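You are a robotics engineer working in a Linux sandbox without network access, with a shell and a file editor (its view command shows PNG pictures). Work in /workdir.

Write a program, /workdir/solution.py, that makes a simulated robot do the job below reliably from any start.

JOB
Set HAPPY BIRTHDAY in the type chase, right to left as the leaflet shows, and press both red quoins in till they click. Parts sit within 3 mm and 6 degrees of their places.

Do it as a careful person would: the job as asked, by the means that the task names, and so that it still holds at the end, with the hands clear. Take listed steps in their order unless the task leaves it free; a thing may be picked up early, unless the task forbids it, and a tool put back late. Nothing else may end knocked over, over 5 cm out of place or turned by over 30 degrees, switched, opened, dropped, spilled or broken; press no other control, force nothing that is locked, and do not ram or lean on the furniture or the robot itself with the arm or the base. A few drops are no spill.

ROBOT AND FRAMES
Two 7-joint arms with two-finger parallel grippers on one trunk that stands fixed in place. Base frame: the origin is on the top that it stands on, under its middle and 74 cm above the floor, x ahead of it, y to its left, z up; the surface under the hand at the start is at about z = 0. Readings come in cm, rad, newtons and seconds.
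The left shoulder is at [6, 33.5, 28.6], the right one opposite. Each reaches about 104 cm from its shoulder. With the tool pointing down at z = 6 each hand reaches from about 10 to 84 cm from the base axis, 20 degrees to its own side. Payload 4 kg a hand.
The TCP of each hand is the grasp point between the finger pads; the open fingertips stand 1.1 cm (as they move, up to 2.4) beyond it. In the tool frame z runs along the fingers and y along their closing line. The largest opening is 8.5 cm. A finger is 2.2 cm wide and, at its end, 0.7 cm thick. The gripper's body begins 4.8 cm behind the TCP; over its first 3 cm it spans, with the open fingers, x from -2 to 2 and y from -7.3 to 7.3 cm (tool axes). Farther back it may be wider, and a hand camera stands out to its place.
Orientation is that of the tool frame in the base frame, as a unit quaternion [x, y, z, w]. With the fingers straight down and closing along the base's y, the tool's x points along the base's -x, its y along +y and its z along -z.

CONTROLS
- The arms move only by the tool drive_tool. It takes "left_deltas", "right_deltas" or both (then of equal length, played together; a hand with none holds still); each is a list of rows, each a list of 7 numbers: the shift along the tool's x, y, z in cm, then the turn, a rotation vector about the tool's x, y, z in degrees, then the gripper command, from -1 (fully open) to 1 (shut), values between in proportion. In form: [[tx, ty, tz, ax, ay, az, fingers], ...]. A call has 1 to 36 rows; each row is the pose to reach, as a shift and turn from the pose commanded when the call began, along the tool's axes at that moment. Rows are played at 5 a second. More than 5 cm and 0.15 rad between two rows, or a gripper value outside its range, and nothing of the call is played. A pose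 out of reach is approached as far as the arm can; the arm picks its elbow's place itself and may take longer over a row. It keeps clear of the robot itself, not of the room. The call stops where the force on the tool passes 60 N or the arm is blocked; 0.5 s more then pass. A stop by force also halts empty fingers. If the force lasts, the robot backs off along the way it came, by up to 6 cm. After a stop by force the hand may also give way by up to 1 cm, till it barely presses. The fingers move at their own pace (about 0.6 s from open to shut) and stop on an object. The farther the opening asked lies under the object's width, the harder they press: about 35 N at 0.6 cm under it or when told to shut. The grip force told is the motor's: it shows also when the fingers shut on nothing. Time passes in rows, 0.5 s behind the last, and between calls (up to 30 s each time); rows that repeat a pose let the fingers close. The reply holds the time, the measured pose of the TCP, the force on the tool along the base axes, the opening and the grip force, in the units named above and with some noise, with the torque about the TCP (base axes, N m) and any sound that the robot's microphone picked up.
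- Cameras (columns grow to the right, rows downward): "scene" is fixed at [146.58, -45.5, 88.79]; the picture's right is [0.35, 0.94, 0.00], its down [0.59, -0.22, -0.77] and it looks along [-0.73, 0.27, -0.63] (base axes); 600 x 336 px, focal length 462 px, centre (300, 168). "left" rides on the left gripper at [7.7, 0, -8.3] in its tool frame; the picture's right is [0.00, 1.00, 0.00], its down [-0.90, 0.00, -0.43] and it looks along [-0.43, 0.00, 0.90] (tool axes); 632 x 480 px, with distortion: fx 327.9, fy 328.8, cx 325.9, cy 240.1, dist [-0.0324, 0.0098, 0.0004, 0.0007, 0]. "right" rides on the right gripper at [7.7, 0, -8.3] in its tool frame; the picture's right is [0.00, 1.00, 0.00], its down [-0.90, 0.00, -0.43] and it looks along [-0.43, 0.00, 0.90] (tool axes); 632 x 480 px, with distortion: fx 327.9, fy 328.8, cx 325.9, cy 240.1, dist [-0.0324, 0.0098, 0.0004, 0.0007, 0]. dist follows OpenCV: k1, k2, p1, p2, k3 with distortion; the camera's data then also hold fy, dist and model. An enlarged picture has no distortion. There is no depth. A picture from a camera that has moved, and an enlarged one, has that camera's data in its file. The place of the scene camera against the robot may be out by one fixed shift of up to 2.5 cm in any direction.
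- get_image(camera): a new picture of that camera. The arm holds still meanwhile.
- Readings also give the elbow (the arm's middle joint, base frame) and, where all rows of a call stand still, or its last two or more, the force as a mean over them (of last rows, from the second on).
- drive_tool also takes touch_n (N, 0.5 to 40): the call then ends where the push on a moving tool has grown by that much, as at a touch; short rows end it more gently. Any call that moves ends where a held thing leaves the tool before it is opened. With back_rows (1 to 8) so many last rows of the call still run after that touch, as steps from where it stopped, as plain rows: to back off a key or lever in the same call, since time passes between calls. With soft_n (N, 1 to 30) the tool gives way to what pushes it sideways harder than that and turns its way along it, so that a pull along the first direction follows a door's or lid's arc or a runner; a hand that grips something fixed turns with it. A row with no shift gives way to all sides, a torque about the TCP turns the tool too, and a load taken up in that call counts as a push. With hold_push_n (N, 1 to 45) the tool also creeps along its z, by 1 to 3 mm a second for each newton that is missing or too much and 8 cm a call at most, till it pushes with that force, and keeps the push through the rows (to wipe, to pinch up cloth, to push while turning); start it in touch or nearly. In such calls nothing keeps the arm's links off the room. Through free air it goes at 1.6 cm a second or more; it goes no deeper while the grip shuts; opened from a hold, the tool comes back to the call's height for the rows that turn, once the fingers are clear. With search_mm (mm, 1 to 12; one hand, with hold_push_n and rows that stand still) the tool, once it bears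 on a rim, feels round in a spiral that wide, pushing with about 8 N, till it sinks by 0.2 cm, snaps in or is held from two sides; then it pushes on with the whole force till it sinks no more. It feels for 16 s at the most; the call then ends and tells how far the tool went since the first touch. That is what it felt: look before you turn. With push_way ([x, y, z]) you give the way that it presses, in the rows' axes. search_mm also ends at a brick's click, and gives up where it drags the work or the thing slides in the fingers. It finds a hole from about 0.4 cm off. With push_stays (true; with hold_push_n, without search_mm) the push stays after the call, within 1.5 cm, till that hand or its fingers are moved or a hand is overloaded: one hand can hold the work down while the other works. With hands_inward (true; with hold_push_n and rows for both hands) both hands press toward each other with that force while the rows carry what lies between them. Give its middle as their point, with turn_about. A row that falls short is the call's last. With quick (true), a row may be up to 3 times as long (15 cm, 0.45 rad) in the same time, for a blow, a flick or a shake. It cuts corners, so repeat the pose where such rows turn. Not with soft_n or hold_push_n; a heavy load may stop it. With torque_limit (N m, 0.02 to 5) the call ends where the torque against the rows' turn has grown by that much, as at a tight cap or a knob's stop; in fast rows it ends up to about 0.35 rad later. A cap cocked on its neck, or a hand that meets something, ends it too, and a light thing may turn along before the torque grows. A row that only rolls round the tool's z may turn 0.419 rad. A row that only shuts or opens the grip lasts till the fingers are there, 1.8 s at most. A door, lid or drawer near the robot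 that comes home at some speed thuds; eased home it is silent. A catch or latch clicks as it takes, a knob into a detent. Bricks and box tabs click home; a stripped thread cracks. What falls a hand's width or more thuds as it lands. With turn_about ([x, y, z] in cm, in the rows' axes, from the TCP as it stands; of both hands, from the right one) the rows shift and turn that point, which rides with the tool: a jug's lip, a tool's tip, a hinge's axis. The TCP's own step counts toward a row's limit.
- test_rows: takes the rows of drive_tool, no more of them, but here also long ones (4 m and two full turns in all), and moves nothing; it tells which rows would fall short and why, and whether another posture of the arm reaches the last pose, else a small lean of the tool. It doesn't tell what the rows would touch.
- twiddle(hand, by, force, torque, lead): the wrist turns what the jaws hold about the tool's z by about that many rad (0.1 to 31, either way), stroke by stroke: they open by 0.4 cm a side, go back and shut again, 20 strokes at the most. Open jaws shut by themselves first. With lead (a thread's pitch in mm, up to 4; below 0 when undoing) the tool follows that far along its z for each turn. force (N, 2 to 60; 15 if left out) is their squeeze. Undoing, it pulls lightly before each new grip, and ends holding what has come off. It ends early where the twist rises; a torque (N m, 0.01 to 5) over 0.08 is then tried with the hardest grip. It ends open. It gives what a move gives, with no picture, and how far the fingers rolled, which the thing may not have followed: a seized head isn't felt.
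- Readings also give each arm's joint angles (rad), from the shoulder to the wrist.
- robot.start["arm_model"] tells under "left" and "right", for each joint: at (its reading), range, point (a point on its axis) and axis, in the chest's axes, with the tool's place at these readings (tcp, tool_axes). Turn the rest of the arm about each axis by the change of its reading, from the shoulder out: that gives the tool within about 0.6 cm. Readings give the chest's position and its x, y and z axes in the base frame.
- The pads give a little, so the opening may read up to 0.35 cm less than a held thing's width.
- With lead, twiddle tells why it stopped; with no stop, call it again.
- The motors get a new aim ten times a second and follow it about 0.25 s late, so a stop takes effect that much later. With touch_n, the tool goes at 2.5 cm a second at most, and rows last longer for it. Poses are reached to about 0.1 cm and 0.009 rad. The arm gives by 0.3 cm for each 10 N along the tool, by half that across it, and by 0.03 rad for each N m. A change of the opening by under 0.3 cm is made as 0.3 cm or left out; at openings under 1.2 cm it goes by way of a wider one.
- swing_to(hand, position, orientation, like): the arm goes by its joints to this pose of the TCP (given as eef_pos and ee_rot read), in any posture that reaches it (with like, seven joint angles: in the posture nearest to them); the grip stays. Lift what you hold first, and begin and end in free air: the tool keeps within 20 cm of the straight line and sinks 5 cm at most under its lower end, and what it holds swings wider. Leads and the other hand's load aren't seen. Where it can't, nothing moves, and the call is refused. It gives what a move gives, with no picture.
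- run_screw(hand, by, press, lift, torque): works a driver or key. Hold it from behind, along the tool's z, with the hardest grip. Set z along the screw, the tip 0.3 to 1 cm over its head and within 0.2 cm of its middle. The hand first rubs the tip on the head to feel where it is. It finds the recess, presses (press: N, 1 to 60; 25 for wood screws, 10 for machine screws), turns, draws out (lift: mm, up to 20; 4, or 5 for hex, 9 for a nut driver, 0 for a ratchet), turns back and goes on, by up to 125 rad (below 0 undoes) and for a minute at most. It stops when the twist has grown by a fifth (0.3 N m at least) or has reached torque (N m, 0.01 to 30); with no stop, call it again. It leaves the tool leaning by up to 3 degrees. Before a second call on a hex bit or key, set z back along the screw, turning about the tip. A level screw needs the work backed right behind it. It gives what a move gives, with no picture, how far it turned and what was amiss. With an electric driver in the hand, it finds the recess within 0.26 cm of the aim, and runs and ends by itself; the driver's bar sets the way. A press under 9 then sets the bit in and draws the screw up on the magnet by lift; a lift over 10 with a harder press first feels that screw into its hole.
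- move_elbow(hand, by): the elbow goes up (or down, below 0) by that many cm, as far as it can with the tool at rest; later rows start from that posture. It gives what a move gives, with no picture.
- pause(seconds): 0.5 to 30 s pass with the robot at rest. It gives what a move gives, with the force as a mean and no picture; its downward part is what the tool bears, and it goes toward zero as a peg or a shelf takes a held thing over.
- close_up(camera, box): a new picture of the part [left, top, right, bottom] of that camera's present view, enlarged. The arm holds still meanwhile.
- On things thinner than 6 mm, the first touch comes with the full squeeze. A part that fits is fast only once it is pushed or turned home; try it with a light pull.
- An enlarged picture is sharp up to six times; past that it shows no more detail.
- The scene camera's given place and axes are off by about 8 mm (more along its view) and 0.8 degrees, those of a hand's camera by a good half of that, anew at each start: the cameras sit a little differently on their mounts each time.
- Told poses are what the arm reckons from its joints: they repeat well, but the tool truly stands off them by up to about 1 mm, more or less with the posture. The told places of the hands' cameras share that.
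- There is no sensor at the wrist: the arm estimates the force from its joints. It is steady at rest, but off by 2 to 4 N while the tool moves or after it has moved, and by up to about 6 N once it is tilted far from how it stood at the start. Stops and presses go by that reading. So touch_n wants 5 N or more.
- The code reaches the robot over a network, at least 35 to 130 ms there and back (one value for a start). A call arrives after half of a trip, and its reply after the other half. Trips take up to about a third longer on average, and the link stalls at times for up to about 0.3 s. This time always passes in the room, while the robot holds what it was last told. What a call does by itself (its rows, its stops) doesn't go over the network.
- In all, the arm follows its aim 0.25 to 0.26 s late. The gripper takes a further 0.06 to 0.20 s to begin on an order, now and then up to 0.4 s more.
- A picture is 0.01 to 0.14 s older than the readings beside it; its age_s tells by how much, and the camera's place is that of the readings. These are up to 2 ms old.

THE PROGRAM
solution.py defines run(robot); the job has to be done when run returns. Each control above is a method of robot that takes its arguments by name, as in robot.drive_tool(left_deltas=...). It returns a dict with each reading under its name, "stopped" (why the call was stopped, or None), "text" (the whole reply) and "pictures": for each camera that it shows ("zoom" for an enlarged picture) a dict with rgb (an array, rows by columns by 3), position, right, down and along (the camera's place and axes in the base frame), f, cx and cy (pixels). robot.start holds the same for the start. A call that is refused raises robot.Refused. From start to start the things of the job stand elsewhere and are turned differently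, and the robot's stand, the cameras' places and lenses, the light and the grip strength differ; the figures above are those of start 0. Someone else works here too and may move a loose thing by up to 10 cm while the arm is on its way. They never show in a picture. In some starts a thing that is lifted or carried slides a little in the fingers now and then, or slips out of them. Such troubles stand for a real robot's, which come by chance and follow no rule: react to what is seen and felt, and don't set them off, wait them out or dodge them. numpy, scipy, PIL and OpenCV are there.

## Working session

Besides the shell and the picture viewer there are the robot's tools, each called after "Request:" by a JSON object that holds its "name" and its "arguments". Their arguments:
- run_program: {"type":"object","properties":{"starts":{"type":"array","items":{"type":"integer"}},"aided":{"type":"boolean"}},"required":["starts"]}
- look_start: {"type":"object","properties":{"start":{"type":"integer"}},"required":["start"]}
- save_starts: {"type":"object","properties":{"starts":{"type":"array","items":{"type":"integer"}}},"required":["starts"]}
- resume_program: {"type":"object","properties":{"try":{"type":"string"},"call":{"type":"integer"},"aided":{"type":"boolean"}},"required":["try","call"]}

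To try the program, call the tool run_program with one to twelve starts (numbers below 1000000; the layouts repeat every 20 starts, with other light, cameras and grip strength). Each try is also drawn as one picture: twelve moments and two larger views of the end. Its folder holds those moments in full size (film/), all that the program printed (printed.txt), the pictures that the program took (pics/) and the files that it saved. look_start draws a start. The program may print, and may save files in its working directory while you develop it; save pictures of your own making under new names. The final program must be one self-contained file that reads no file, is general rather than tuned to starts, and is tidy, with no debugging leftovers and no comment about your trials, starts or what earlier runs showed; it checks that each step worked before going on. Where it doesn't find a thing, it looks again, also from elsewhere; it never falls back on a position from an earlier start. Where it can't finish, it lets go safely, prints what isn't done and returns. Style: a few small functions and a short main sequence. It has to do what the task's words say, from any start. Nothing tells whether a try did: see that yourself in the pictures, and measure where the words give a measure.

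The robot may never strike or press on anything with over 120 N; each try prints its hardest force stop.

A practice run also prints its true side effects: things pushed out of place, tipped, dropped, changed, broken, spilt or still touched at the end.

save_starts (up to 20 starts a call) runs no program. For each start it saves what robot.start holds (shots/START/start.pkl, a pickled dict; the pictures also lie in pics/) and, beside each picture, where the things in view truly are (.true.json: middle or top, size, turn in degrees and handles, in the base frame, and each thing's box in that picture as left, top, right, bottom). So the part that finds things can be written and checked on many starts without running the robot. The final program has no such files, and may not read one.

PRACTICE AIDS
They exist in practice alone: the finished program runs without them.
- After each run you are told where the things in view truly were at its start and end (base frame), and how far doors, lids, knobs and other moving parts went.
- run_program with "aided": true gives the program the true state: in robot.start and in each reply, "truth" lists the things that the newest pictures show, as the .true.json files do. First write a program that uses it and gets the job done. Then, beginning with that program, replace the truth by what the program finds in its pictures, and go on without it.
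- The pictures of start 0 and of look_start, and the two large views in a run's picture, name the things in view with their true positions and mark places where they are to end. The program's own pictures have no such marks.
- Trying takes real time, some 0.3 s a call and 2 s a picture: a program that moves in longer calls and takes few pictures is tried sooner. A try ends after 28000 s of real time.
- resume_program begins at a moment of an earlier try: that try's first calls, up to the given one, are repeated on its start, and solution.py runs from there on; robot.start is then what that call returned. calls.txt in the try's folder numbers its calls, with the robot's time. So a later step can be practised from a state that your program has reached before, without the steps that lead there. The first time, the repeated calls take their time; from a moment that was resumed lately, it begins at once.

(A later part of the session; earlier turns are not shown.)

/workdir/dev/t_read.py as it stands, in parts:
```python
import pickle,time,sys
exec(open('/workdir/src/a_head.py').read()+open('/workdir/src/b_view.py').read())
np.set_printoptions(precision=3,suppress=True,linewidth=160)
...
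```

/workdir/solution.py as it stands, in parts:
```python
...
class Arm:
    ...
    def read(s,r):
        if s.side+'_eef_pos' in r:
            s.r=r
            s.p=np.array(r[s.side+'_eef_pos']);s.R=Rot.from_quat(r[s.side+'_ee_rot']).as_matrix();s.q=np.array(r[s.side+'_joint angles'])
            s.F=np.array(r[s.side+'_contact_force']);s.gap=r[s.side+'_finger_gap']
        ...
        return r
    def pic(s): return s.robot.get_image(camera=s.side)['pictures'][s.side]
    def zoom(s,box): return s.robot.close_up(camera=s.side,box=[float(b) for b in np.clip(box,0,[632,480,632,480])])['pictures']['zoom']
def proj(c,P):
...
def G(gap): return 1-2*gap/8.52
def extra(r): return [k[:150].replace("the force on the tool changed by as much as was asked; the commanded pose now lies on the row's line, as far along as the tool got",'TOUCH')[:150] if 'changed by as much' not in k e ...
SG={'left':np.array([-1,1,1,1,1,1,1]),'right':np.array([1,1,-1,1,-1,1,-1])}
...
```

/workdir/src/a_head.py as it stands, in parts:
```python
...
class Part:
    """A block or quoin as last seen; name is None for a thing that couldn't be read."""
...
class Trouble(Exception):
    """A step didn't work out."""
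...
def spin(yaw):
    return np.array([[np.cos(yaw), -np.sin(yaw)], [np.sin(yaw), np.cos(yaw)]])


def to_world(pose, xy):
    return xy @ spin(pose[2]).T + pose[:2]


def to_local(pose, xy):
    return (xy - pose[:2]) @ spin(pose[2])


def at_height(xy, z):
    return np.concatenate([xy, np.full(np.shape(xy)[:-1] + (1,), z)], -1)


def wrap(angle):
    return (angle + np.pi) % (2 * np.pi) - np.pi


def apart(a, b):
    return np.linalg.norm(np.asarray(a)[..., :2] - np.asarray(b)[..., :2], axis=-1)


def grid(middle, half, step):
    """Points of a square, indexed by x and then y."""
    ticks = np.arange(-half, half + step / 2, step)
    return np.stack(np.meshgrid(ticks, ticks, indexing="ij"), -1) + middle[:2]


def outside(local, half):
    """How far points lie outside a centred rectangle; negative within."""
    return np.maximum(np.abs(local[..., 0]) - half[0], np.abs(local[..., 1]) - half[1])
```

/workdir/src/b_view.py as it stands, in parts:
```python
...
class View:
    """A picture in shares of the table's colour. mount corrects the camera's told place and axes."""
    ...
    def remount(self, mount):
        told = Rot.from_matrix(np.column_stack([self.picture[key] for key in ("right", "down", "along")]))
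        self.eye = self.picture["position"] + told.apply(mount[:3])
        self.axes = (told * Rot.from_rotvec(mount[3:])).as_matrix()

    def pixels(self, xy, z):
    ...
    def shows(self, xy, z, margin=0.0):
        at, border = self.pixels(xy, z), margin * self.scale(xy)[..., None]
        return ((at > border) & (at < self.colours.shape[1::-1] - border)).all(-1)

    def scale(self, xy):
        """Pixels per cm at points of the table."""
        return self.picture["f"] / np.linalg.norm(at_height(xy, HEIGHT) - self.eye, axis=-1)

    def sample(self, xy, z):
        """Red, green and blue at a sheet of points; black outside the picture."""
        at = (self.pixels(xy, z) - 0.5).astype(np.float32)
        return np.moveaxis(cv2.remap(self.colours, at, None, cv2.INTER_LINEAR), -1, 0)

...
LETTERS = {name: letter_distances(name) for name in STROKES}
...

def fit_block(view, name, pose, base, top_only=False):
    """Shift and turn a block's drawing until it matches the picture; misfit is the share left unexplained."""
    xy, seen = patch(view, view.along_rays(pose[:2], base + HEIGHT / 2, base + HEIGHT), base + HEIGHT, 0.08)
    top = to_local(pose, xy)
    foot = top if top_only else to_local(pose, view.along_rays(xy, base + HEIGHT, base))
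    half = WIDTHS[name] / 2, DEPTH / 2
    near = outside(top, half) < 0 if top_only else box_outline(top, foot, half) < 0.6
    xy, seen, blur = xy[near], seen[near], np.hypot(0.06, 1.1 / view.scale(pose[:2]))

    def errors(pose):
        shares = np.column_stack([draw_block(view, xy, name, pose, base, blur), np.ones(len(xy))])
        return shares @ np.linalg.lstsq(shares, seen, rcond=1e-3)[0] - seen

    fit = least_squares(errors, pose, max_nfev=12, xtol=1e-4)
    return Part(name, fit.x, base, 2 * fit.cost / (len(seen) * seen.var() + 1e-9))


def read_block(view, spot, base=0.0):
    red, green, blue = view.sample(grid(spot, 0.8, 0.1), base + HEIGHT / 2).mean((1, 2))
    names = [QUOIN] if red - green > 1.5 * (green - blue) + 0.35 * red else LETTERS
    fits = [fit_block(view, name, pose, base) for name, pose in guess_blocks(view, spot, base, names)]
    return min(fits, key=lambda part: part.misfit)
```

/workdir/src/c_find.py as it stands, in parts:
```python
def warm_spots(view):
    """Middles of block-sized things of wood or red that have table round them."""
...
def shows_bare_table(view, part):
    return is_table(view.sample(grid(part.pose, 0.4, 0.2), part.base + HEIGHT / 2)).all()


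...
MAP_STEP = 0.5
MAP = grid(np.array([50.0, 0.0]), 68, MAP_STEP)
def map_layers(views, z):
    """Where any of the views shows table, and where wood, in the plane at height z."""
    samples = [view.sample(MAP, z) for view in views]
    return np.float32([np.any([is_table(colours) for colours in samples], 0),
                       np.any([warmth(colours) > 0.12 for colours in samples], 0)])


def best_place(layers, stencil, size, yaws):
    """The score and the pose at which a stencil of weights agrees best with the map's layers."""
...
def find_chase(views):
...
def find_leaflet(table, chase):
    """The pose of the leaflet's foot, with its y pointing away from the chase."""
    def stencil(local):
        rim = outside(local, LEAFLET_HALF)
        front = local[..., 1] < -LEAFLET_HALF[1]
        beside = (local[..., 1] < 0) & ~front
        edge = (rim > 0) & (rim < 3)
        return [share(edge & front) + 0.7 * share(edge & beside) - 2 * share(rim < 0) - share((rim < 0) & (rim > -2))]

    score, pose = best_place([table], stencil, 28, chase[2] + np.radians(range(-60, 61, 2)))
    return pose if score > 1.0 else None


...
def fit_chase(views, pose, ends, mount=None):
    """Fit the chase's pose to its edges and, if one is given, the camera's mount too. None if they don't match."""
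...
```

```bash
cd /workdir && python3 - <<'E'
s=open('src/c_find.py').read()
s=s.replace('''    score, pose = best_place([table], stencil, 28, chase[2] + np.radians(range(-60, 61, 2)))
    return pose if score > 1.0 else None
''','''    return best_place([table], stencil, 28, chase[2] + np.radians(range(-60, 61, 2)))[1]
''')
open('src/c_find.py','w').write(s)
s=open('src/b_view.py').read()
s=s.replace('''def read_block(view, spot, base=0.0):
    red, green, blue = view.sample(grid(spot, 0.8, 0.1), base + HEIGHT / 2).mean((1, 2))
    names = [QUOIN] if red - green > 1.5 * (green - blue) + 0.35 * red else LETTERS
''','''def is_red(view, spot, z):
    red, green, _ = view.sample(grid(spot, 0.5, 0.1), z).mean((1, 2))
    return red > 1.9 * green


def read_block(view, spot, base=0.0):
    names = [QUOIN] if is_red(view, spot, base + HEIGHT / 2) else LETTERS
''')
open('src/b_view.py','w').write(s)
E
cat > src/d_arm.py <<'E'

# ---------------------------------------------------------------- the arms

WIDE_OPEN = 8.52
CAMERA_AT, CAMERA_AIM = np.array([7.7, 0, -8.3]), np.array([-0.26, 0, 0.966])
HALF_TURN = Rot.from_rotvec([0, 0, np.pi])
UP = np.array([0, 0, 1.0])


def tool_turn(yaw, lean=0.0):
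    """Fingers down and the camera looking along yaw; lean tips the fingers toward the camera's side."""
    return Rot.from_euler("ZY", [yaw, np.pi + lean])


class Arm:
    """One arm with its readings, the pose last commanded, and its camera."""

    def __init__(self, robot, side):
        self.robot, self.side = robot, side
        model = robot.start["arm_model"][side]
        points, axes = np.array([*model["point"], model["tcp"]]), np.array(model["axis"])
        links = np.diff(points[1::2], axis=0)
        self.lengths = np.linalg.norm(links, axis=1)
        self.shoulder = robot.start["chest position"] + np.r_[points[0, :2], points[1, 2]]
        self.signs = np.ones(7)
        self.signs[::2] = np.sign([axes[0, 2], *(axes[2::2] * links).sum(1)])
        self.limits = np.array(model["range"]) + [0.1, -0.1]
        self.limits[3, 0] = 0.35
        self.mount, self.calibrated, self.parked = np.zeros(6), False, False
        self.opening, self.holding, self.clicks = WIDE_OPEN, False, 0
        self.note(robot.start)
        self.aim, self.turn = self.position, self.measured_turn

    def note(self, reply):
        self.position, self.force, self.joints, self.gap = (
            np.array(reply[f"{self.side}_{key}"]) for key in ("eef_pos", "contact_force", "joint angles", "finger_gap"))
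        self.measured_turn = Rot.from_quat(reply[f"{self.side}_ee_rot"])
        sounds = [line for line in reply["text"].splitlines() if "heard" in line]
        self.clicks += any("snap" in line or "click" in line for line in sounds)

    def check_load(self):
        if self.holding and self.gap < 0.85:
            self.holding = False
            raise Trouble("the part slipped out of the fingers")

    def rows(self, position, turn, step):
        shift, twist = self.turn.inv().apply(position - self.aim), (self.turn.inv() * turn).as_rotvec()
        count = int(np.clip(max(np.linalg.norm(shift) / step, np.linalg.norm(twist) / 0.1) + 1, 1, 36))
        last, fingers = np.r_[shift, np.degrees(twist)], 1 - 2 * self.opening / WIDE_OPEN
        return {f"{self.side}_deltas": [[*(last * (row + 1) / count).tolist(), fingers] for row in range(count)]}

    def drive(self, position, turn=None, step=2.0, touch=None):
        """Go in a straight line; true if a touch of that many newtons ended it."""
        turn = self.turn if turn is None else turn
        reply = self.robot.drive_tool(**self.rows(position, turn, step), **({"touch_n": touch} if touch else {}))
        self.note(reply)
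        way = position - self.aim
        done = np.clip((self.position - self.aim) @ way / (way @ way + 1e-9), 0, 1) if reply["stopped"] else 1
        self.aim, self.turn = self.aim + done * way, turn
        self.check_load()
        if reply["stopped"] and not touch:
            raise Trouble(f"the {self.side} arm was stopped: {reply['stopped']}")
        return bool(reply["stopped"])

    def can_drive(self, position, turn):
        return "fall short" not in self.robot.test_rows(**self.rows(position, turn, 2.0))["text"]

    def open_to(self, opening):
        self.holding = False
        if abs(opening - self.opening) > 0.05:
            self.opening = float(opening)
            self.drive(self.aim)

    def swing(self, joints):
        """Go by the joints to a posture; false if the robot refuses."""
        points, turns = self.skeleton(joints)
        try:
            reply = self.robot.swing_to(hand=self.side, position=points[-1, 0].tolist(),
                                        orientation=turns[0].as_quat().tolist(), like=joints.tolist())
        except self.robot.Refused:
            return False
        self.note(reply)
        self.parked = False
        self.aim, self.turn = (self.position, self.measured_turn) if reply["stopped"] else (points[-1, 0], turns[0])
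        self.check_load()
        if reply["stopped"]:
            raise Trouble(f"the {self.side} arm was stopped: {reply['stopped']}")
        return True

    def look(self):
        return View(self.robot.get_image(camera=self.side)["pictures"][self.side], self.mount)

    def close_up(self, view, spot):
        size = np.array(view.colours.shape[1::-1])
        half = size / 2 * max(view.scale(spot) / 30, 1 / 6)
        middle = np.clip(view.pixels(spot, HEIGHT / 2), half, size - half)
        reply = self.robot.close_up(camera=self.side, box=np.r_[middle - half, middle + half].clip(0).tolist())
        return View(reply["pictures"]["zoom"], self.mount, view.white)

    def skeleton(self, joints):
        """Shoulder, elbow, wrist and TCP, and the tool's turn, for one or more postures."""
        angles = np.atleast_2d(joints) * self.signs
        upper = Rot.from_euler("ZY", angles[:, :2])
        fore = upper * Rot.from_euler("ZY", angles[:, 2:4])
        hand = fore * Rot.from_euler("ZYZ", angles[:, 4:])
        links = [link.apply(UP * length) for link, length in zip((upper, fore, hand), self.lengths)]
        return self.shoulder + np.cumsum([0 * links[0], *links], 0), hand * HALF_TURN

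    def posture(self, position, turn):
        """The joint angles that reach a pose with the elbow upright, clear of any wall beside it; or None."""
        upper, fore, hand = self.lengths
        x, y, z = position - turn.apply(UP * hand) - self.shoulder
        bend = np.arccos(np.clip((x * x + y * y + z * z - upper ** 2 - fore ** 2) / (2 * upper * fore), -1, 1))
        heading = np.arctan2(y, x)
        pitch = np.arctan2(np.hypot(x, y), z) - np.arctan2(fore * np.sin(bend), upper + fore * np.cos(bend))
        wrist = (Rot.from_euler("ZY", [heading, pitch + bend]).inv() * turn * HALF_TURN).as_euler("ZYZ")
        if abs(wrist[0]) > np.pi / 2:
            wrist = wrist * [1, -1, 1] + [np.pi, 0, np.pi]
        joints = wrap(np.r_[heading, pitch, 0, bend, wrist] * self.signs)
        fits = (joints > self.limits[:, 0]).all() and (joints < self.limits[:, 1]).all()
        return joints if fits and abs(heading) < 1.75 else None

    def balls(self, joints, opening, holding=False):
        """Centres and radii of balls that fill the hand and the arm in one or more postures."""
        finger = itertools.product(np.linspace(-0.8, 0.8, 5), (-1, 1), (2.0, 1.5, 1.0, 0.4, -0.3, -1.0))
        hand = [(x, side * (opening / 2 + 0.35), z, 0.38) for x, side, z in finger]
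        hand += [(0, side * (opening / 2 + y), z, 1.6) for side in (-1, 1) for y, z in ((0.9, -2.8), (1.9, -5.5))]
        hand += [(8, y, -9.3, 2.2) for y in (-3.2, 0, 3.2)] + [(0, 0, z, 4.8) for z in range(-10, -31, -5)]
        hand = np.array(hand + [(0, 0, 2.1, 1.5)] * holding)
        points, turns = self.skeleton(joints)
        centres = points[-1][:, None] + hand[:, :3] @ turns.as_matrix().transpose(0, 2, 1)
        links = [a + (b - a) * part for a, b in zip(points, points[1:3]) for part in np.linspace(0.2, 1, 5)]
        return np.concatenate([centres, np.stack(links, 1)], 1), np.r_[hand[:, 3], [5.5] * len(links)]


# ---------------------------------------------------------------- what is known of the table

def box(pose, z, half, tilt=0.0):
    return np.r_[pose[:2], z], Rot.from_euler("ZX", [pose[2], tilt]).as_matrix(), np.array(half)


def box_distance(points, centre, axes, half):
    past = np.abs((points - centre) @ axes) - half
    return np.linalg.norm(past.clip(0), axis=-1) + past.max(-1).clip(None, 0)


class Scene:
    """The arms, the things on the table and how far the job has got."""

    def __init__(self, robot):
        self.arms = [Arm(robot, "right"), Arm(robot, "left")]
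        self.arm = None
        self.parts = []
        self.chase = self.leaflet = self.table = None
        self.ends = [line.length / 2 for line in LINES]
        self.counts = [0 for _ in LINES]

    def room(self, centres, radii):
        """How far balls keep from the leaflet and from the table's edges, where walls may stand."""
        if self.leaflet is None:
            return (centres[..., 2] - radii).min() - LEAFLET_TOP if False else (centres[..., :-10, 2] - radii[:-10]).min() - LEAFLET_TOP
        seen = MAP[self.table]
        low, high = np.minimum(seen.min(0), [-8, -41]), np.maximum(seen.max(0), [70, 41])
        inside = np.minimum(centres[..., :2] - low, high - centres[..., :2]).min(-1)
        run = LEAFLET_TOP * np.tan(LEAFLET_LEAN)
        middle = to_world(self.leaflet, np.array([0, run / 2 - LEAFLET_HALF[1] + 1]))
        board = box(np.r_[middle, self.leaflet[2]], LEAFLET_TOP / 2 - 0.5,
                    (LEAFLET_HALF[0] + 1.5, 2.0, np.hypot(run, LEAFLET_TOP) / 2), -LEAFLET_LEAN)
        return (np.minimum(inside, box_distance(centres, *board)) - radii).min()

    def clearance(self, centres, radii, but=None):
        """How far balls keep from everything known, leaving out one part."""
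        boxes = [box(self.chase, 0, (*CHASE_HALF, CHASE_TOP))]
        for line, end in zip(LINES, self.ends):
            if end < line.length / 2:
                middle = to_world(self.chase, np.array([(line.length / 2 + end) / 2, line.y]))
                half = (line.length / 2 - end) / 2, DEPTH / 2, HEIGHT + RELIEF
                boxes.append(box(np.r_[middle, self.chase[2]], SLOT_FLOOR, half))
        for part in self.parts:
            if part is not but and apart(part.pose, centres[0, 0]) < 25:
                half = (WIDTHS[part.name] / 2, DEPTH / 2) if part.name else (1.4, 1.4)
                boxes.append(box(part.pose, part.base, (*half, HEIGHT + RELIEF)))
        nearest = np.min([box_distance(centres, *thing) for thing in boxes] + [centres[..., 2]], 0)
        return min((nearest - radii).min(), self.room(centres, radii))

E
cat > src/e_move.py <<'E'

# ---------------------------------------------------------------- getting about

def raised(joints, by, aside=0.0):
    """The posture with the shoulder pitched back and turned aside."""
    return joints + [aside, -by, 0, 0, 0, by if abs(joints[4]) < 0.3 and joints[5] + by < 1.95 else 0, 0]


def way_is_free(scene, arm, postures):
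    path = np.concatenate([np.linspace(a, b, 16) for a, b in zip(postures, postures[1:])])
    centres, radii = arm.balls(path, arm.gap, arm.holding)
    lowest = (centres[..., 2] - radii).min(1)
    room = min(0.5, scene.room(centres[:1], radii) - 0.1, scene.room(centres[-1:], radii) - 0.1)
    return lowest.min() > min(3.7, lowest[0] - 0.1, lowest[-1] - 0.1) and scene.room(centres, radii) > room


def travel(scene, arm, goal):
    """Swing to a posture by the lowest way that is free; false if there is none."""
    if arm is not scene.arm:
        for other in scene.arms:
            if other is not arm:
                park(scene, other)
        scene.arm = arm
    return swing_round(scene, arm, goal)


def swing_round(scene, arm, goal):
    start = arm.joints
    ways = [[]] + [[raised((start + goal) / 2, by, aside)] for by in (0.04, 0.1, 0.2) for aside in (0, -0.25, 0.25)]
    ways += [[raised(start, by), raised(goal, by)] for by in (0.12, 0.3, 0.55)]
    for way in ways:
        if way_is_free(scene, arm, [start, *way, goal]):
            if all(arm.swing(joints) for joints in [*way, goal]):
                return True
            if way or np.abs(arm.joints - start).max() > 0.01:
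                break
    return False


def park(scene, arm):
    side = np.sign(arm.shoulder[1])
    if not arm.parked:
        if not swing_round(scene, arm, arm.posture(np.array([38, 28 * side, 44]), tool_turn(0.4 * side))):
            raise Trouble(f"the {arm.side} arm found no way out of the work")
        arm.parked = True


def effort(scene, arm, joints):
    """What it costs to bring an arm to a posture."""
    return np.abs(joints - arm.joints).max() / 3 + (arm is not scene.arm) + 0.5 * (not arm.calibrated)


def aim_camera(scene, spot, distance, arms=None, yaws=np.radians(range(0, 360, 30)), leans=(0, 0.45, 0.9, -0.3)):
    """Bring a hand's camera to look at a spot of the table; that arm, or None."""
    choices = []
    for arm, yaw, lean in itertools.product(arms or scene.arms, yaws, leans):
        turn = tool_turn(yaw, lean)
        joints = arm.posture(at_height(spot[:2], 1.0) - turn.apply(CAMERA_AT + distance * CAMERA_AIM), turn)
        if joints is not None and scene.clearance(*arm.balls(joints, arm.gap)) > 2:
            choices.append((effort(scene, arm, joints) + abs(lean), arm, joints))
    for _, arm, joints in sorted(choices, key=lambda choice: choice[0])[:12]:
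        if travel(scene, arm, joints):
            return arm
    return None


# ---------------------------------------------------------------- looking

GOOD_READING = 0.2


def read_spot(arm, view, spot, known, close_ups):
    """Read the thing at a spot, from an enlarged picture if it is far off."""
    if view.scale(spot) < 13:
        if not any(close_up.shows(spot, HEIGHT / 2, margin=3.5) for close_up in close_ups):
            close_ups.append(arm.close_up(view, spot))
        view = next((close_up for close_up in close_ups if close_up.shows(spot, HEIGHT / 2, margin=3.5)), close_ups[-1])
    return read_block(view, spot)


def observe(scene, arm):
    """Take a picture and bring the list of loose parts up to date."""
    view, close_ups = arm.look(), []
    scene.parts = [part for part in scene.parts if not shows_bare_table(view, part)]
    for spot in warm_spots(view):
        known = min(scene.parts, key=lambda part: apart(part.pose, spot), default=None)
        if known and apart(known.pose, spot) > 2:
            known = None
        if known and known.name and view.scale(spot) < 13:
            continue
        seen = read_spot(arm, view, spot, known, close_ups)
        if seen.misfit > GOOD_READING:
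            seen = Part(None, np.r_[spot, 0])
        if not known:
            scene.parts.append(seen)
        elif seen.name:
            known.name, known.pose, known.misfit = seen.name, seen.pose, seen.misfit
    return view


def survey(scene):
    """Look over the table with both hands, from above anything that may stand on it."""
    views = []
    for arm in scene.arms:
        views.append(View(arm.robot.start["pictures"][arm.side], arm.mount))
        arm.drive(np.r_[arm.aim[:2], max(arm.aim[2], LEAFLET_TOP + 7)])
    for x, y, lean in ((33, 20, 0.5), (55, 20, 0.0), (46, 14, 0.25), (46, 28, 0.25)):
        for arm in scene.arms:
            side = np.sign(arm.shoulder[1])
            joints = arm.posture(np.array([x, y * side, LEAFLET_TOP + 7]), tool_turn(0.1 * side, lean))
            if joints is not None and swing_round(scene, arm, joints):
                views.append(observe(scene, arm))
        scene.chase = find_chase(views) if len(views) > 4 else None
        if scene.chase is not None:
            table = map_layers(views, 0.0)[0]
            pieces, _ = ndimage.label(ndimage.binary_opening(table, iterations=2))
            scene.table = pieces == np.bincount(pieces[pieces > 0]).argmax()
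            scene.leaflet = find_leaflet(table, scene.chase)
            return
    raise Trouble("the chase wasn't found")


def calibrate(scene, arm):
    """Find how the camera sits on its mount, from views of the chase from either end."""
    views = []
    ways = scene.chase[2] + np.array([0, np.pi])
    for way in sorted(ways, key=lambda way: abs(wrap(way - scene.arms[0].turn.as_euler("ZYX")[0] - np.pi))):
        for ahead in (-5, 4):
            spot = to_world(np.r_[scene.chase[:2], way], np.array([ahead, 0]))
            if aim_camera(scene, spot, 18, [arm], way + np.array([0, -0.3, 0.3]), (0, 0.3)):
                views.append(arm.look())
    values = fit_chase(views, scene.chase, scene.ends, arm.mount) if len(views) > 2 else None
    if values is None:
        raise Trouble("the chase's edges weren't seen")
    scene.chase, arm.mount, arm.calibrated = values[:3], values[3:], True


def search(scene, name, places):
    """Look near the given places, at what couldn't be read, and then all over, until a part shows up."""
    unread = [part.pose for part in scene.parts if not part.name]
    everywhere = MAP[::36, ::36][scene.table[::36, ::36]]
    everywhere = sorted(everywhere, key=lambda spot: apart(spot, scene.chase))
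    for spot, distance in [(spot, 30) for spot in places] + [(spot, 20) for spot in unread] + [(spot, 34) for spot in everywhere]:
        if any(part.name == name for part in scene.parts):
            return
        arm = aim_camera(scene, spot, distance)
        if arm:
            arm.open_to(WIDE_OPEN)
            observe(scene, arm)

E
cat > src/f_job.py <<'E'

# ---------------------------------------------------------------- taking parts

# twist: the tool's yaw against the block's; shift: along the fingers' width; play: what the opening has to spare.
Grasp = namedtuple("Grasp", "arm twist lean shift play direct")
HOVER = 4.8 * UP


def tool_pose(grasp, pose, base):
    """Where the tool is when it has this grasp on a block that stands at a pose."""
    yaw, slant = pose[2] + grasp.twist, abs(np.sin(grasp.lean))
    turn = tool_turn(yaw, grasp.lean)
    pinch = at_height(to_world(np.r_[pose[:2], yaw], np.array([grasp.shift, 0])), base + 1.78 + 0.12 * slant)
    return pinch - turn.apply(UP * (1.75 - 0.55 * slant)), turn


def span(grasp, name):
    return DEPTH * abs(np.cos(grasp.twist)) + WIDTHS[name] * abs(np.sin(grasp.twist))


def hover_posture(grasp, pose, base):
    """The posture above a grasp, if both it and the grasp are in reach."""
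    position, turn = tool_pose(grasp, pose, base)
    low, high = (grasp.arm.posture(at, turn) for at in (position, position + HOVER))
    return None if low is None or high is None or np.abs(high - low).max() > 0.6 else high


def grasp_clearance(scene, grasp, part):
    joints = grasp.arm.posture(*tool_pose(grasp, part.pose, part.base))
    if joints is None:
        return -1.0
    return scene.clearance(*grasp.arm.balls(joints, span(grasp, part.name) + grasp.play), but=part)


def setting_grasps(scene, name, place):
    """Upright grasps by top and bottom, with the fingers clear of the side that meets the line."""
    back = 1.25 - WIDTHS[name] / 2
    grasps = [Grasp(arm, twist, 0.0, -back * np.cos(twist), play, True)
              for arm, twist, play in itertools.product(scene.arms, (0, np.pi), (1.1, 0.6))]
    return [grasp for grasp in grasps if hover_posture(grasp, place, SLOT_FLOOR) is not None]


def fetching_grasps(scene):
    """Any grasps that will do to carry a part to a better place."""
    leans = np.radians([0, 15, 30, 42, 52, 60, -15, -32])
    return [Grasp(arm, twist, lean, shift, play, False) for arm, twist, lean, (shift, play) in itertools.product(
        scene.arms, np.radians(range(0, 360, 15)), leans, ((0, 1.2), (0, 0.6), (0.6, 0.6), (-0.6, 0.6)))]


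def ranked(scene, grasps, parts):
    """The pairs of grasp and part that are in reach and clear of other things, best first."""
    choices = []
    for grasp, part in itertools.product(grasps, parts):
        joints = hover_posture(grasp, part.pose, part.base)
        if joints is not None:
            awkward = 3 * abs(np.sin(2 * grasp.twist)) + abs(grasp.lean) + (grasp.play < 1) + abs(grasp.shift) * (not grasp.direct)
            cost = effort(scene, grasp.arm, joints) + awkward + apart(part.pose, grasp.arm.shoulder) / 40
            choices.append((cost, grasp, part))
    choices.sort(key=lambda choice: choice[0])
    return ((grasp, part) for _, grasp, part in choices if grasp_clearance(scene, grasp, part) > 0.15)


def choices(scene, name, place):
    parts = [part for part in scene.parts if part.name == name]
    yield from ranked(scene, setting_grasps(scene, name, place), parts)
    yield from ranked(scene, fetching_grasps(scene), parts)


def approach(scene, name, place):
    """Hover over a part with this name and measure it afresh; the grasp to take it with, and the part."""
    for grasp, part in itertools.islice(choices(scene, name, place), 40):
        arm = grasp.arm
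        if not arm.calibrated:
            calibrate(scene, arm)
        joints = hover_posture(grasp, part.pose, part.base)
        if joints is None or not travel(scene, arm, joints):
            continue
        arm.open_to(span(grasp, name) + 2.2)
        view = observe(scene, arm)
        seen = fit_block(view, name, part.pose, part.base)
        if part not in scene.parts or part.name != name or seen.misfit > GOOD_READING:
            if part.name == name:
                part.name = None
            raise Missing(part.pose)
        if abs(wrap(seen.pose[2] + grasp.twist - yaw_of(arm.turn))) > np.pi / 2 and (name in "HI" or name == QUOIN):
            seen.pose[2] += np.pi
        part.pose = seen.pose
        position, turn = tool_pose(grasp, part.pose, part.base)
        near = apart(position, arm.aim) < 3 and (turn * arm.turn.inv()).magnitude() < 0.3
        if near and grasp_clearance(scene, grasp, part) > 0.1 and arm.can_drive(position, turn):
            return grasp, part
    raise Trouble(f"no way was found to take the {name}")


def yaw_of(turn):
    x, y, _ = turn.apply([0, 1, 0])
    return np.arctan2(-x, y)


class Missing(Trouble):
    pass


def take(scene, grasp, part):
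    arm, width = grasp.arm, span(grasp, part.name)
    position, turn = tool_pose(grasp, part.pose, part.base)
    arm.open_to(width + grasp.play)
    arm.drive(position + 2 * UP, turn)
    if arm.drive(position, step=0.4, touch=7) and arm.position[2] > position[2] + 0.35:
        raise Trouble("the fingers met something on the way down")
    arm.open_to(0)
    if arm.gap < 0.85 or grasp.direct and abs(arm.gap - DEPTH) > 0.07:
        arm.open_to(width + grasp.play)
        raise Trouble(f"the {part.name} wasn't gripped squarely")
    arm.holding = True
    scene.parts.remove(part)
    arm.drive(position + HOVER)


def free_spots(scene, near):
    """Places of the table with room all round, nearest first."""
    spots = MAP[::4, ::4][ndimage.distance_transform_edt(scene.table)[::4, ::4] * MAP_STEP > 4.5]
    spots = spots[outside(to_local(scene.chase, spots), CHASE_HALF) > 4.5]
    for part in scene.parts:
        spots = spots[apart(spots, part.pose) > 6]
    reach = np.array([apart(spots, arm.shoulder) for arm in scene.arms])
    handy = (np.abs(reach - 50) < 17)[scene.arms.index(scene.arm)]
    return spots[np.argsort(apart(spots, near) + 0.5 * apart(spots, scene.chase) + 100 * ~handy)]


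def put_down(scene, grasp, part, place):
    """Stand the held part on a free spot from which it can go straight into the chase."""
    arm, setting = grasp.arm, setting_grasps(scene, part.name, place)
    for spot, twist in itertools.product(free_spots(scene, arm.position)[:60], (0, -0.4, 0.4, -0.9, 0.9)):
        moved = Part(part.name, np.r_[spot, part.pose[2] + twist])
        joints = hover_posture(grasp, moved.pose, 0.0)
        if joints is None or grasp_clearance(scene, grasp, moved) < 0.2 or not any(ranked(scene, setting, [moved])):
            continue
        if not travel(scene, arm, joints):
            continue
        position, _ = tool_pose(grasp, moved.pose, 0.0)
        arm.drive(position + 3 * UP)
        if arm.drive(position - 0.1 * UP, step=0.4, touch=6) and arm.position[2] > position[2] + 1.2:
            arm.drive(position + HOVER)
            continue
        arm.open_to(arm.gap + 1.4)
        scene.parts.append(moved)
        arm.drive(position + HOVER)
        return
    raise Trouble(f"no place was found to put the {part.name} down")


# ---------------------------------------------------------------- setting parts

def in_line(scene, index, x, dy=0.0):
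    return np.r_[to_world(scene.chase, np.array([x, LINES[index].y + dy])), scene.chase[2]]


def measure_chase(scene, arm):
    view = arm.look()
    pose = fit_chase([view], scene.chase, scene.ends)
    if pose is None:
        raise Trouble("the chase isn't where it was")
    scene.chase = pose


def lower_into_slot(scene, grasp, index, x, nudges):
    """Feel the held part into the slot, trying a little to either side; its sideways offset once it is in."""
    arm = grasp.arm
    for dx, dy in nudges:
        seat, turn = tool_pose(grasp, in_line(scene, index, x + dx, dy), SLOT_FLOOR)
        arm.drive(seat + 1.5 * UP, turn)
        arm.drive(seat + 1.3 * UP + np.r_[(seat - arm.position)[:2], 0])
        arm.drive(arm.aim - 1.8 * UP, step=0.25, touch=6)
        if arm.position[2] < seat[2] + 0.6:
            return
        arm.drive(np.r_[arm.aim[:2], seat[2] + 1.5])
    raise Trouble("the part didn't go into the slot")


def close_up_to_line(scene, grasp, index, x):
    """Slide the held part toward the arrow until it meets the line; where its middle then is."""
    arm = grasp.arm
    goal, _ = tool_pose(grasp, in_line(scene, index, x + 0.6), 0.0)
    arm.drive(np.r_[arm.position[:2], arm.position[2] + 0.15])
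    way = spin(scene.chase[2])[:, 0]
    arm.drive(arm.aim + at_height(way * (way @ (goal - arm.aim)[:2]), 0.0), step=0.1, touch=6)
    return x + 0.6 - way @ (goal - arm.position)[:2]


SIDEWAYS = (0, 0.08, -0.08, 0.16, -0.16, 0.25, -0.25)


def set_letter(scene, grasp, index, name, x):
    lower_into_slot(scene, grasp, index, scene.ends[index] - WIDTHS[name] / 2 - 0.7, [(0, dy) for dy in SIDEWAYS])
    return close_up_to_line(scene, grasp, index, x)


def set_quoin(scene, grasp, index, x):
    """The quoin only just fits, so it is brought against the line above the chase and lowered from there."""
    arm = grasp.arm
    rim, turn = tool_pose(grasp, in_line(scene, index, min(x, scene.ends[index] - 1) - 0.7), CHASE_TOP)
    arm.drive(rim + 1.5 * UP, turn)
    arm.drive(rim - 0.6 * UP, step=0.25, touch=6)
    arm.drive(arm.position + 0.15 * UP)
    met = close_up_to_line(scene, grasp, index, x)
    lower_into_slot(scene, grasp, index, met - 0.06, [(dx, dy) for dy in SIDEWAYS[:5] for dx in (0, -0.07, 0.07)])
    return met


def set_part(scene, grasp, index, name, x):
    arm = grasp.arm
    joints = hover_posture(grasp, in_line(scene, index, x), SLOT_FLOOR)
    if joints is None or not travel(scene, arm, joints):
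        raise Trouble("no way was found to the chase")
    measure_chase(scene, arm)
    met = set_quoin(scene, grasp, index, x) if name == QUOIN else set_letter(scene, grasp, index, name, x)
    arm.open_to(DEPTH + 1.0)
    arm.drive(arm.aim + HOVER)
    view, pose = arm.look(), in_line(scene, index, met)
    if name == QUOIN:
        if not is_red(view, pose, SLOT_FLOOR + HEIGHT):
            raise Trouble("the quoin isn't in its place")
    else:
        seen = fit_block(view, name, pose, SLOT_FLOOR, top_only=True)
        if seen.misfit > 0.35 or apart(seen.pose, pose) > 0.6:
            raise Trouble(f"the {name} isn't in its place")
        met = to_local(scene.chase, seen.pose[:2])[0]
    scene.ends[index] = met - WIDTHS[name] / 2
    scene.counts[index] += 1


def home(line, count):
    """The x in the chase of a line's part with this number."""
    widths = [WIDTHS[name] for name in line.names[:count + 1]]
    return line.length / 2 - sum(widths) + widths[-1] / 2


def bring(scene, index):
    """Find the line's next part and set it, starting over after any mishap."""
    name, x = LINES[index].names[scene.counts[index]], home(LINES[index], scene.counts[index])
    places, last = [], None
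    for _ in range(10):
        try:
            search(scene, name, places)
            place = in_line(scene, index, x)
            grasp, part = approach(scene, name, place)
            places = [part.pose]
            take(scene, grasp, part)
            if grasp.direct:
                return set_part(scene, grasp, index, name, x)
            put_down(scene, grasp, part, place)
        except Trouble as trouble:
            last = trouble
            print("TROUBLE", trouble)
            arm = scene.arm
            places = [arm.position] + places
            if arm.holding:
                raise
            arm.drive(np.r_[arm.aim[:2], max(arm.aim[2], 8.3)])
    raise Trouble(last)


def press_quoin(scene, index, clicks):
    """Press on the line's quoin with shut fingers, harder and harder until it clicks."""
    arm = scene.arm
    if arm.clicks > clicks:
        return
    top = at_height(in_line(scene, index, scene.ends[index] + WIDTHS[QUOIN] / 2 - 0.3)[:2], SLOT_FLOOR + HEIGHT + 2.4)
    arm.open_to(0)
    arm.drive(top + 1.0 * UP)
    arm.drive(top - 0.6 * UP, step=0.25, touch=6)
    while arm.clicks == clicks and arm.force[2] < 52 and arm.aim[2] > top[2] - 4.5:
        arm.drive(arm.aim - 0.25 * UP)
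    arm.drive(top + HOVER)
    if arm.clicks == clicks:
        raise Trouble("the quoin didn't click")


def run(robot):
    scene = Scene(robot)
    try:
        survey(scene)
        for index, line in enumerate(LINES):
            for _ in line.names:
                clicks = sum(arm.clicks for arm in scene.arms)
                bring(scene, index)
            press_quoin(scene, index, clicks - sum(arm.clicks for arm in scene.arms if arm is not scene.arm))
        for arm in scene.arms:
            park(scene, arm)
    except Trouble as trouble:
        print("Not done:", trouble)
E
cat > src/z_debug.py <<'E'


# ======================================================== DEBUG HARNESS (not in the final program)
import time as _time, pickle as _pickle, traceback as _tb
np.set_printoptions(precision=2, suppress=True, linewidth=200)
_S = {"n": 0, "clock": 0, "t0": _time.time(), "truth": []}
def _log(*a): print(f"[{_S['n']:4d} {_S['clock']:6.1f} {_time.time()-_S['t0']:5.0f}]", *[str(x).replace('np.float64', '') for x in a])
class _Robot:
    def __init__(s, r): s.r = r; s.start = r.start; s.Refused = r.Refused
    def __getattr__(s, k):
        def call(**kw):
            _S["n"] += 1
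            try: rep = getattr(s.r, k)(**kw)
            except s.r.Refused as e: _log("  REFUSED", k, kw.get("hand"), np.array(kw.get("position", 0)), str(e)[:200]); raise
            _S["clock"] = rep.get("clock", _S["clock"])
            if rep.get("truth") and k == "get_image": _S["truth"] = rep["truth"]
            ex = [l[:220] for l in rep["text"].split("\n") if not l.startswith(("left", "right", "chest", "clock")) and "changed by as much" not in l and "every row is in reach" not in l]
            if ex and k not in ("get_image", "close_up"): _log("  TEXT", k, ex)
            return rep
        return call
def _short(x):
    if isinstance(x, Part): return f"{x.name}{np.r_[x.pose[:2], np.degrees(wrap(x.pose[2]))]}b{x.base}m{x.misfit:.2f}"
    if isinstance(x, Arm): return x.side
    if isinstance(x, Grasp): return f"G({x.arm.side} tw{np.degrees(x.twist):.0f} ln{np.degrees(x.lean):.0f} sh{x.shift:.2f} pl{x.play} {'direct' if x.direct else 'fetch'})"
    if isinstance(x, (Scene, View)): return ""
    if isinstance(x, (tuple, list)): return "(" + " ".join(map(_short, x[:20])) + ")"
    if isinstance(x, float): return f"{x:.2f}"
    return str(x)
def _trace(name, after=None, args=True):
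    if name not in globals(): return
    f = globals()[name]
    def g(*a, **k):
        if args: _log(">", name, *map(_short, a))
        r = f(*a, **k)
        if after: _log("<", name, _short(r), after(*a))
        return r
    globals()[name] = g
_drive, _swing = Arm.drive, Arm.swing
def _d(s, position, turn=None, step=2.0, touch=None):
    try:
        r = "?"; r = _drive(s, position, turn, step, touch); return r
    finally: _log("    drive", s.side[0], position, "at", s.position - position, "F", s.force, "gap", s.gap, "TOUCH" if r is True else "", f"t{touch}" if touch else "")
def _s(s, joints):
    try: return _swing(s, joints)
    finally: _log("    swing", s.side[0], s.aim, "err", s.position - s.aim, "q", s.joints, "gap", s.gap, "F", s.force)
Arm.drive, Arm.swing = _d, _s
_trace("survey", lambda sc: f"chase {sc.chase} leaflet {sc.leaflet} table {MAP[sc.table].min(0)} {MAP[sc.table].max(0)}\n" + "\n".join(sorted(map(_short, sc.parts))))
_trace("calibrate", lambda sc, arm: f"{sc.chase} {arm.mount[:3]} {np.degrees(arm.mount[3:])}")
_trace("measure_chase", lambda sc, arm: f"{sc.chase[:2]} {np.degrees(sc.chase[2]):.2f}", False)
_trace("approach", lambda *a: "")
_trace("close_up_to_line", lambda sc, g, i, x: f"nominal {x:.2f}", False)
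_trace("set_part", lambda sc, *a: f"ends {np.array(sc.ends)}")
for _n in ("put_down", "press_quoin", "bring", "park", "aim_camera", "stand_up", "recover"): _trace(_n)
_trace("read_block", lambda *a: "", False)
_fit = fit_block
def fit_block(*a, **k):
    r = _fit(*a, **k)
    if k.get("top_only"): _log("  verify", _short(r), r.pose - a[2])
    return r
_run = run
def run(robot):
    try: _run(_Robot(robot))
    except Exception: _log(_tb.format_exc()); raise
    _log("END")
E
cat > build.sh <<'E'
#!/bin/bash
# build.sh [final]
cd /workdir
cat src/[a-y]_*.py > dev/sol.py
if [ "$1" = final ]; then cp dev/sol.py solution.py; else cat dev/sol.py src/z_debug.py $1 > solution.py; fi
python3 -m py_compile solution.py && wc -l solution.py
E
chmod +x build.sh; ./build.sh
```

```text
1065 solution.py
```

Request:
{"name": "run_program", "arguments": {"starts": [20]}}

```text
start 20: the program ran to its end; ended at 665 s after 488 calls; force stops 1, the hardest at 60 N; side effects: typey is still touched; picture: runs/015_start20/film.png
truly, at the start (base frame, cm): wooden letter h block middle [53.6, -17.4, 1.2], turned 104.0 degrees; wooden letter a block middle [60.6, -16.0, 1.2], turned 124.0 degrees; wooden letter p block middle [64.0, 5.0, 1.2], turned 53.0 degrees; wooden letter p block middle [50.2, 5.9, 1.2], turned -25.0 degrees; wooden letter y block middle [77.7, 8.6, 1.2], turned 82.0 degrees; wooden letter b block middle [79.6, -13.1, 1.2], turned -168.0 degrees; wooden letter i block middle [35.6, -16.1, 1.2], turned 114.0 degrees; wooden letter r block middle [92.4, -6.4, 1.2], turned -128.0 degrees; wooden letter t block middle [41.2, -23.3, 1.2], turned -17.0 degrees; wooden letter h block middle [57.0, 10.3, 1.2], turned -163.0 degrees;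 wooden letter d block middle [17.3, -1.0, 1.2], turned -176.0 degrees; wooden letter a block middle [41.9, -3.1, 1.2], turned -6.0 degrees; wooden letter y block middle [29.2, 8.4, 1.2], turned 34.0 degrees; red quoin middle [71.9, 1.3, 1.0], turned -169.0 degrees; red quoin middle [77.8, -30.4, 1.0], turned -63.0 degrees; type leaflet middle [55.7, 25.5, 13.3], turned 4.0 degrees
truly, at the end (base frame, cm): wooden letter h block middle [55.9, -8.8, 2.0], turned 0.0 degrees; wooden letter a block middle [57.8, -3.2, 2.0], turned 0.0 degrees; wooden letter p block middle [54.3, -3.2, 2.0], turned 0.0 degrees; wooden letter p block middle [55.9, -3.2, 2.0], turned 0.0 degrees; wooden letter y block middle [50.1, -8.8, 2.0], turned 0.0 degrees; wooden letter b block middle [62.2, -8.8, 2.0], turned 0.0 degrees; wooden letter i block middle [60.8, -8.8, 2.0], turned 0.0 degrees; wooden letter r block middle [59.4, -8.8, 2.0], turned 0.0 degrees; wooden letter t block middle [57.7, -8.8, 2.0], turned 0.0 degrees; wooden letter h block middle [59.7, -3.2, 2.0], turned 0.0 degrees; wooden letter d block middle [54.1, -8.8, 2.0], turned 0.0 degrees; wooden letter a block middle [52.1, -8.8, 2.0], turned 0.0 degrees; wooden letter y block middle [52.5, -3.2, 2.0], turned 0.0 degrees; red quoin middle [50.4, -3.2, 1.8], turned 180.0 degrees; red quoin middle [48.0, -8.8, 2.0], turned 0.0 degrees; wooden letter n block middle [26.3, -12.2, 1.2], turned -1.0 degrees
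ve r [48.18 -8.92  5.63] at [-0.   -0.01 -0.03] F [-1.8 -0.9 -0.4] gap 2.39  
[ 470  648.8   484]     drive r [48.18 -8.92  3.83] at [-0.06  0.07  0.66] F [-0.9  0.6 -0.4] gap 2.39 TOUCH t6
[ 471  649.7   485]     drive r [48.18 -8.92  4.49] at [ 0.05  0.05 -0.01] F [ 0.6 -0.6 -0.9] gap 3.4  
[ 472  650.9   485]     drive r [48.18 -8.92  9.29] at [ 0.05 -0.01  0.06] F [ 0.8  0.8 -0.2] gap 3.4  
[ 473  650.9   486] < set_part None ends [-5.32 -7.56]
[ 473  650.9   486] > press_quoin  1 1
[ 474  652.2   486]     drive r [48.18 -8.92  9.29] at [ 0.05 -0.01 -0.04] F [ 0.8  0.6 -0.3] gap 0.0  
[ 475  653.2   487]     drive r [48.27 -8.9   6.3 ] at [-0.   -0.   -0.03] F [-0.2 -0.4 -1.2] gap 0.0  
[ 476  655.0   488]     drive r [48.27 -8.9   4.7 ] at [ 0.03 -0.    0.82] F [ 0.  -0.1  0. ] gap 0.0 TOUCH t6
[ 477  655.7   489]     drive r [48.27 -8.9   5.27] at [0.05 0.02 0.24] F [-1.3 -0.2  3.4] gap 0.0  
[ 478  656.5   490]     drive r [48.27 -8.9   5.02] at [0.06 0.02 0.47] F [-3.4 -1.3  9.3] gap 0.0  
[ 479  657.3   490]     drive r [48.27 -8.9   4.77] at [0.08 0.03 0.71] F [-4.6 -2.  13.2] gap 0.0  
[ 480  658.1   491]     drive r [48.27 -8.9   4.52] at [0.07 0.03 0.95] F [-5.4 -3.2 18.7] gap 0.0  
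[ 481  658.9   492]     drive r [48.27 -8.9   4.27] at [0.06 0.05 1.2 ] F [-6.5 -3.8 22.6] gap 0.0  
[ 482  659.6   493]     drive r [48.27 -8.9   4.02] at [0.06 0.05 1.45] F [-7.7 -4.4 26.4] gap 0.0  
[ 483  660.4   494]     drive r [48.27 -8.9   3.77] at [0.07 0.05 1.69] F [-9.5 -5.3 32.2] gap 0.0  
[ 484  661.3   495]     drive r [48.27 -8.9   3.52] at [0.08 0.06 1.94] F [-10.7  -6.   36.1] gap 0.0  
[ 485  662.1   496]     drive r [48.27 -8.9   3.27] at [0.08 0.06 2.18] F [-12.3  -5.8  41.7] gap 0.0  
[ 486  662.9   497]     drive r [48.27 -8.9   3.02] at [0.09 0.06 2.43] F [-13.6  -6.4  45.6] gap 0.0  
[ 487  663.7   499]     drive r [48.27 -8.9   2.77] at [0.1  0.06 2.67] F [-15.7  -7.6  51.6] gap 0.0  
[ 488  664.8   500]   TEXT drive_tool ['stops so far: 1, the hardest at 60 N', 'stopped in row 1 (right hand): the force on the tool passed its limit at 60 N (the readings are from after the stop); the commanded pose is now the measured one']
[ 488  664.8   500]     drive r [48.27 -8.9   2.52] at [0.12 0.03 2.98] F [-1.8 -0.9  2.2] gap 0.0  
Not done: the right arm was stopped: stopped in row 1 (right hand): the force on the tool passed its limit at 60 N (the readings are from after the stop); the commanded pose is now the measured one
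[ 488  664.8   500] END
```

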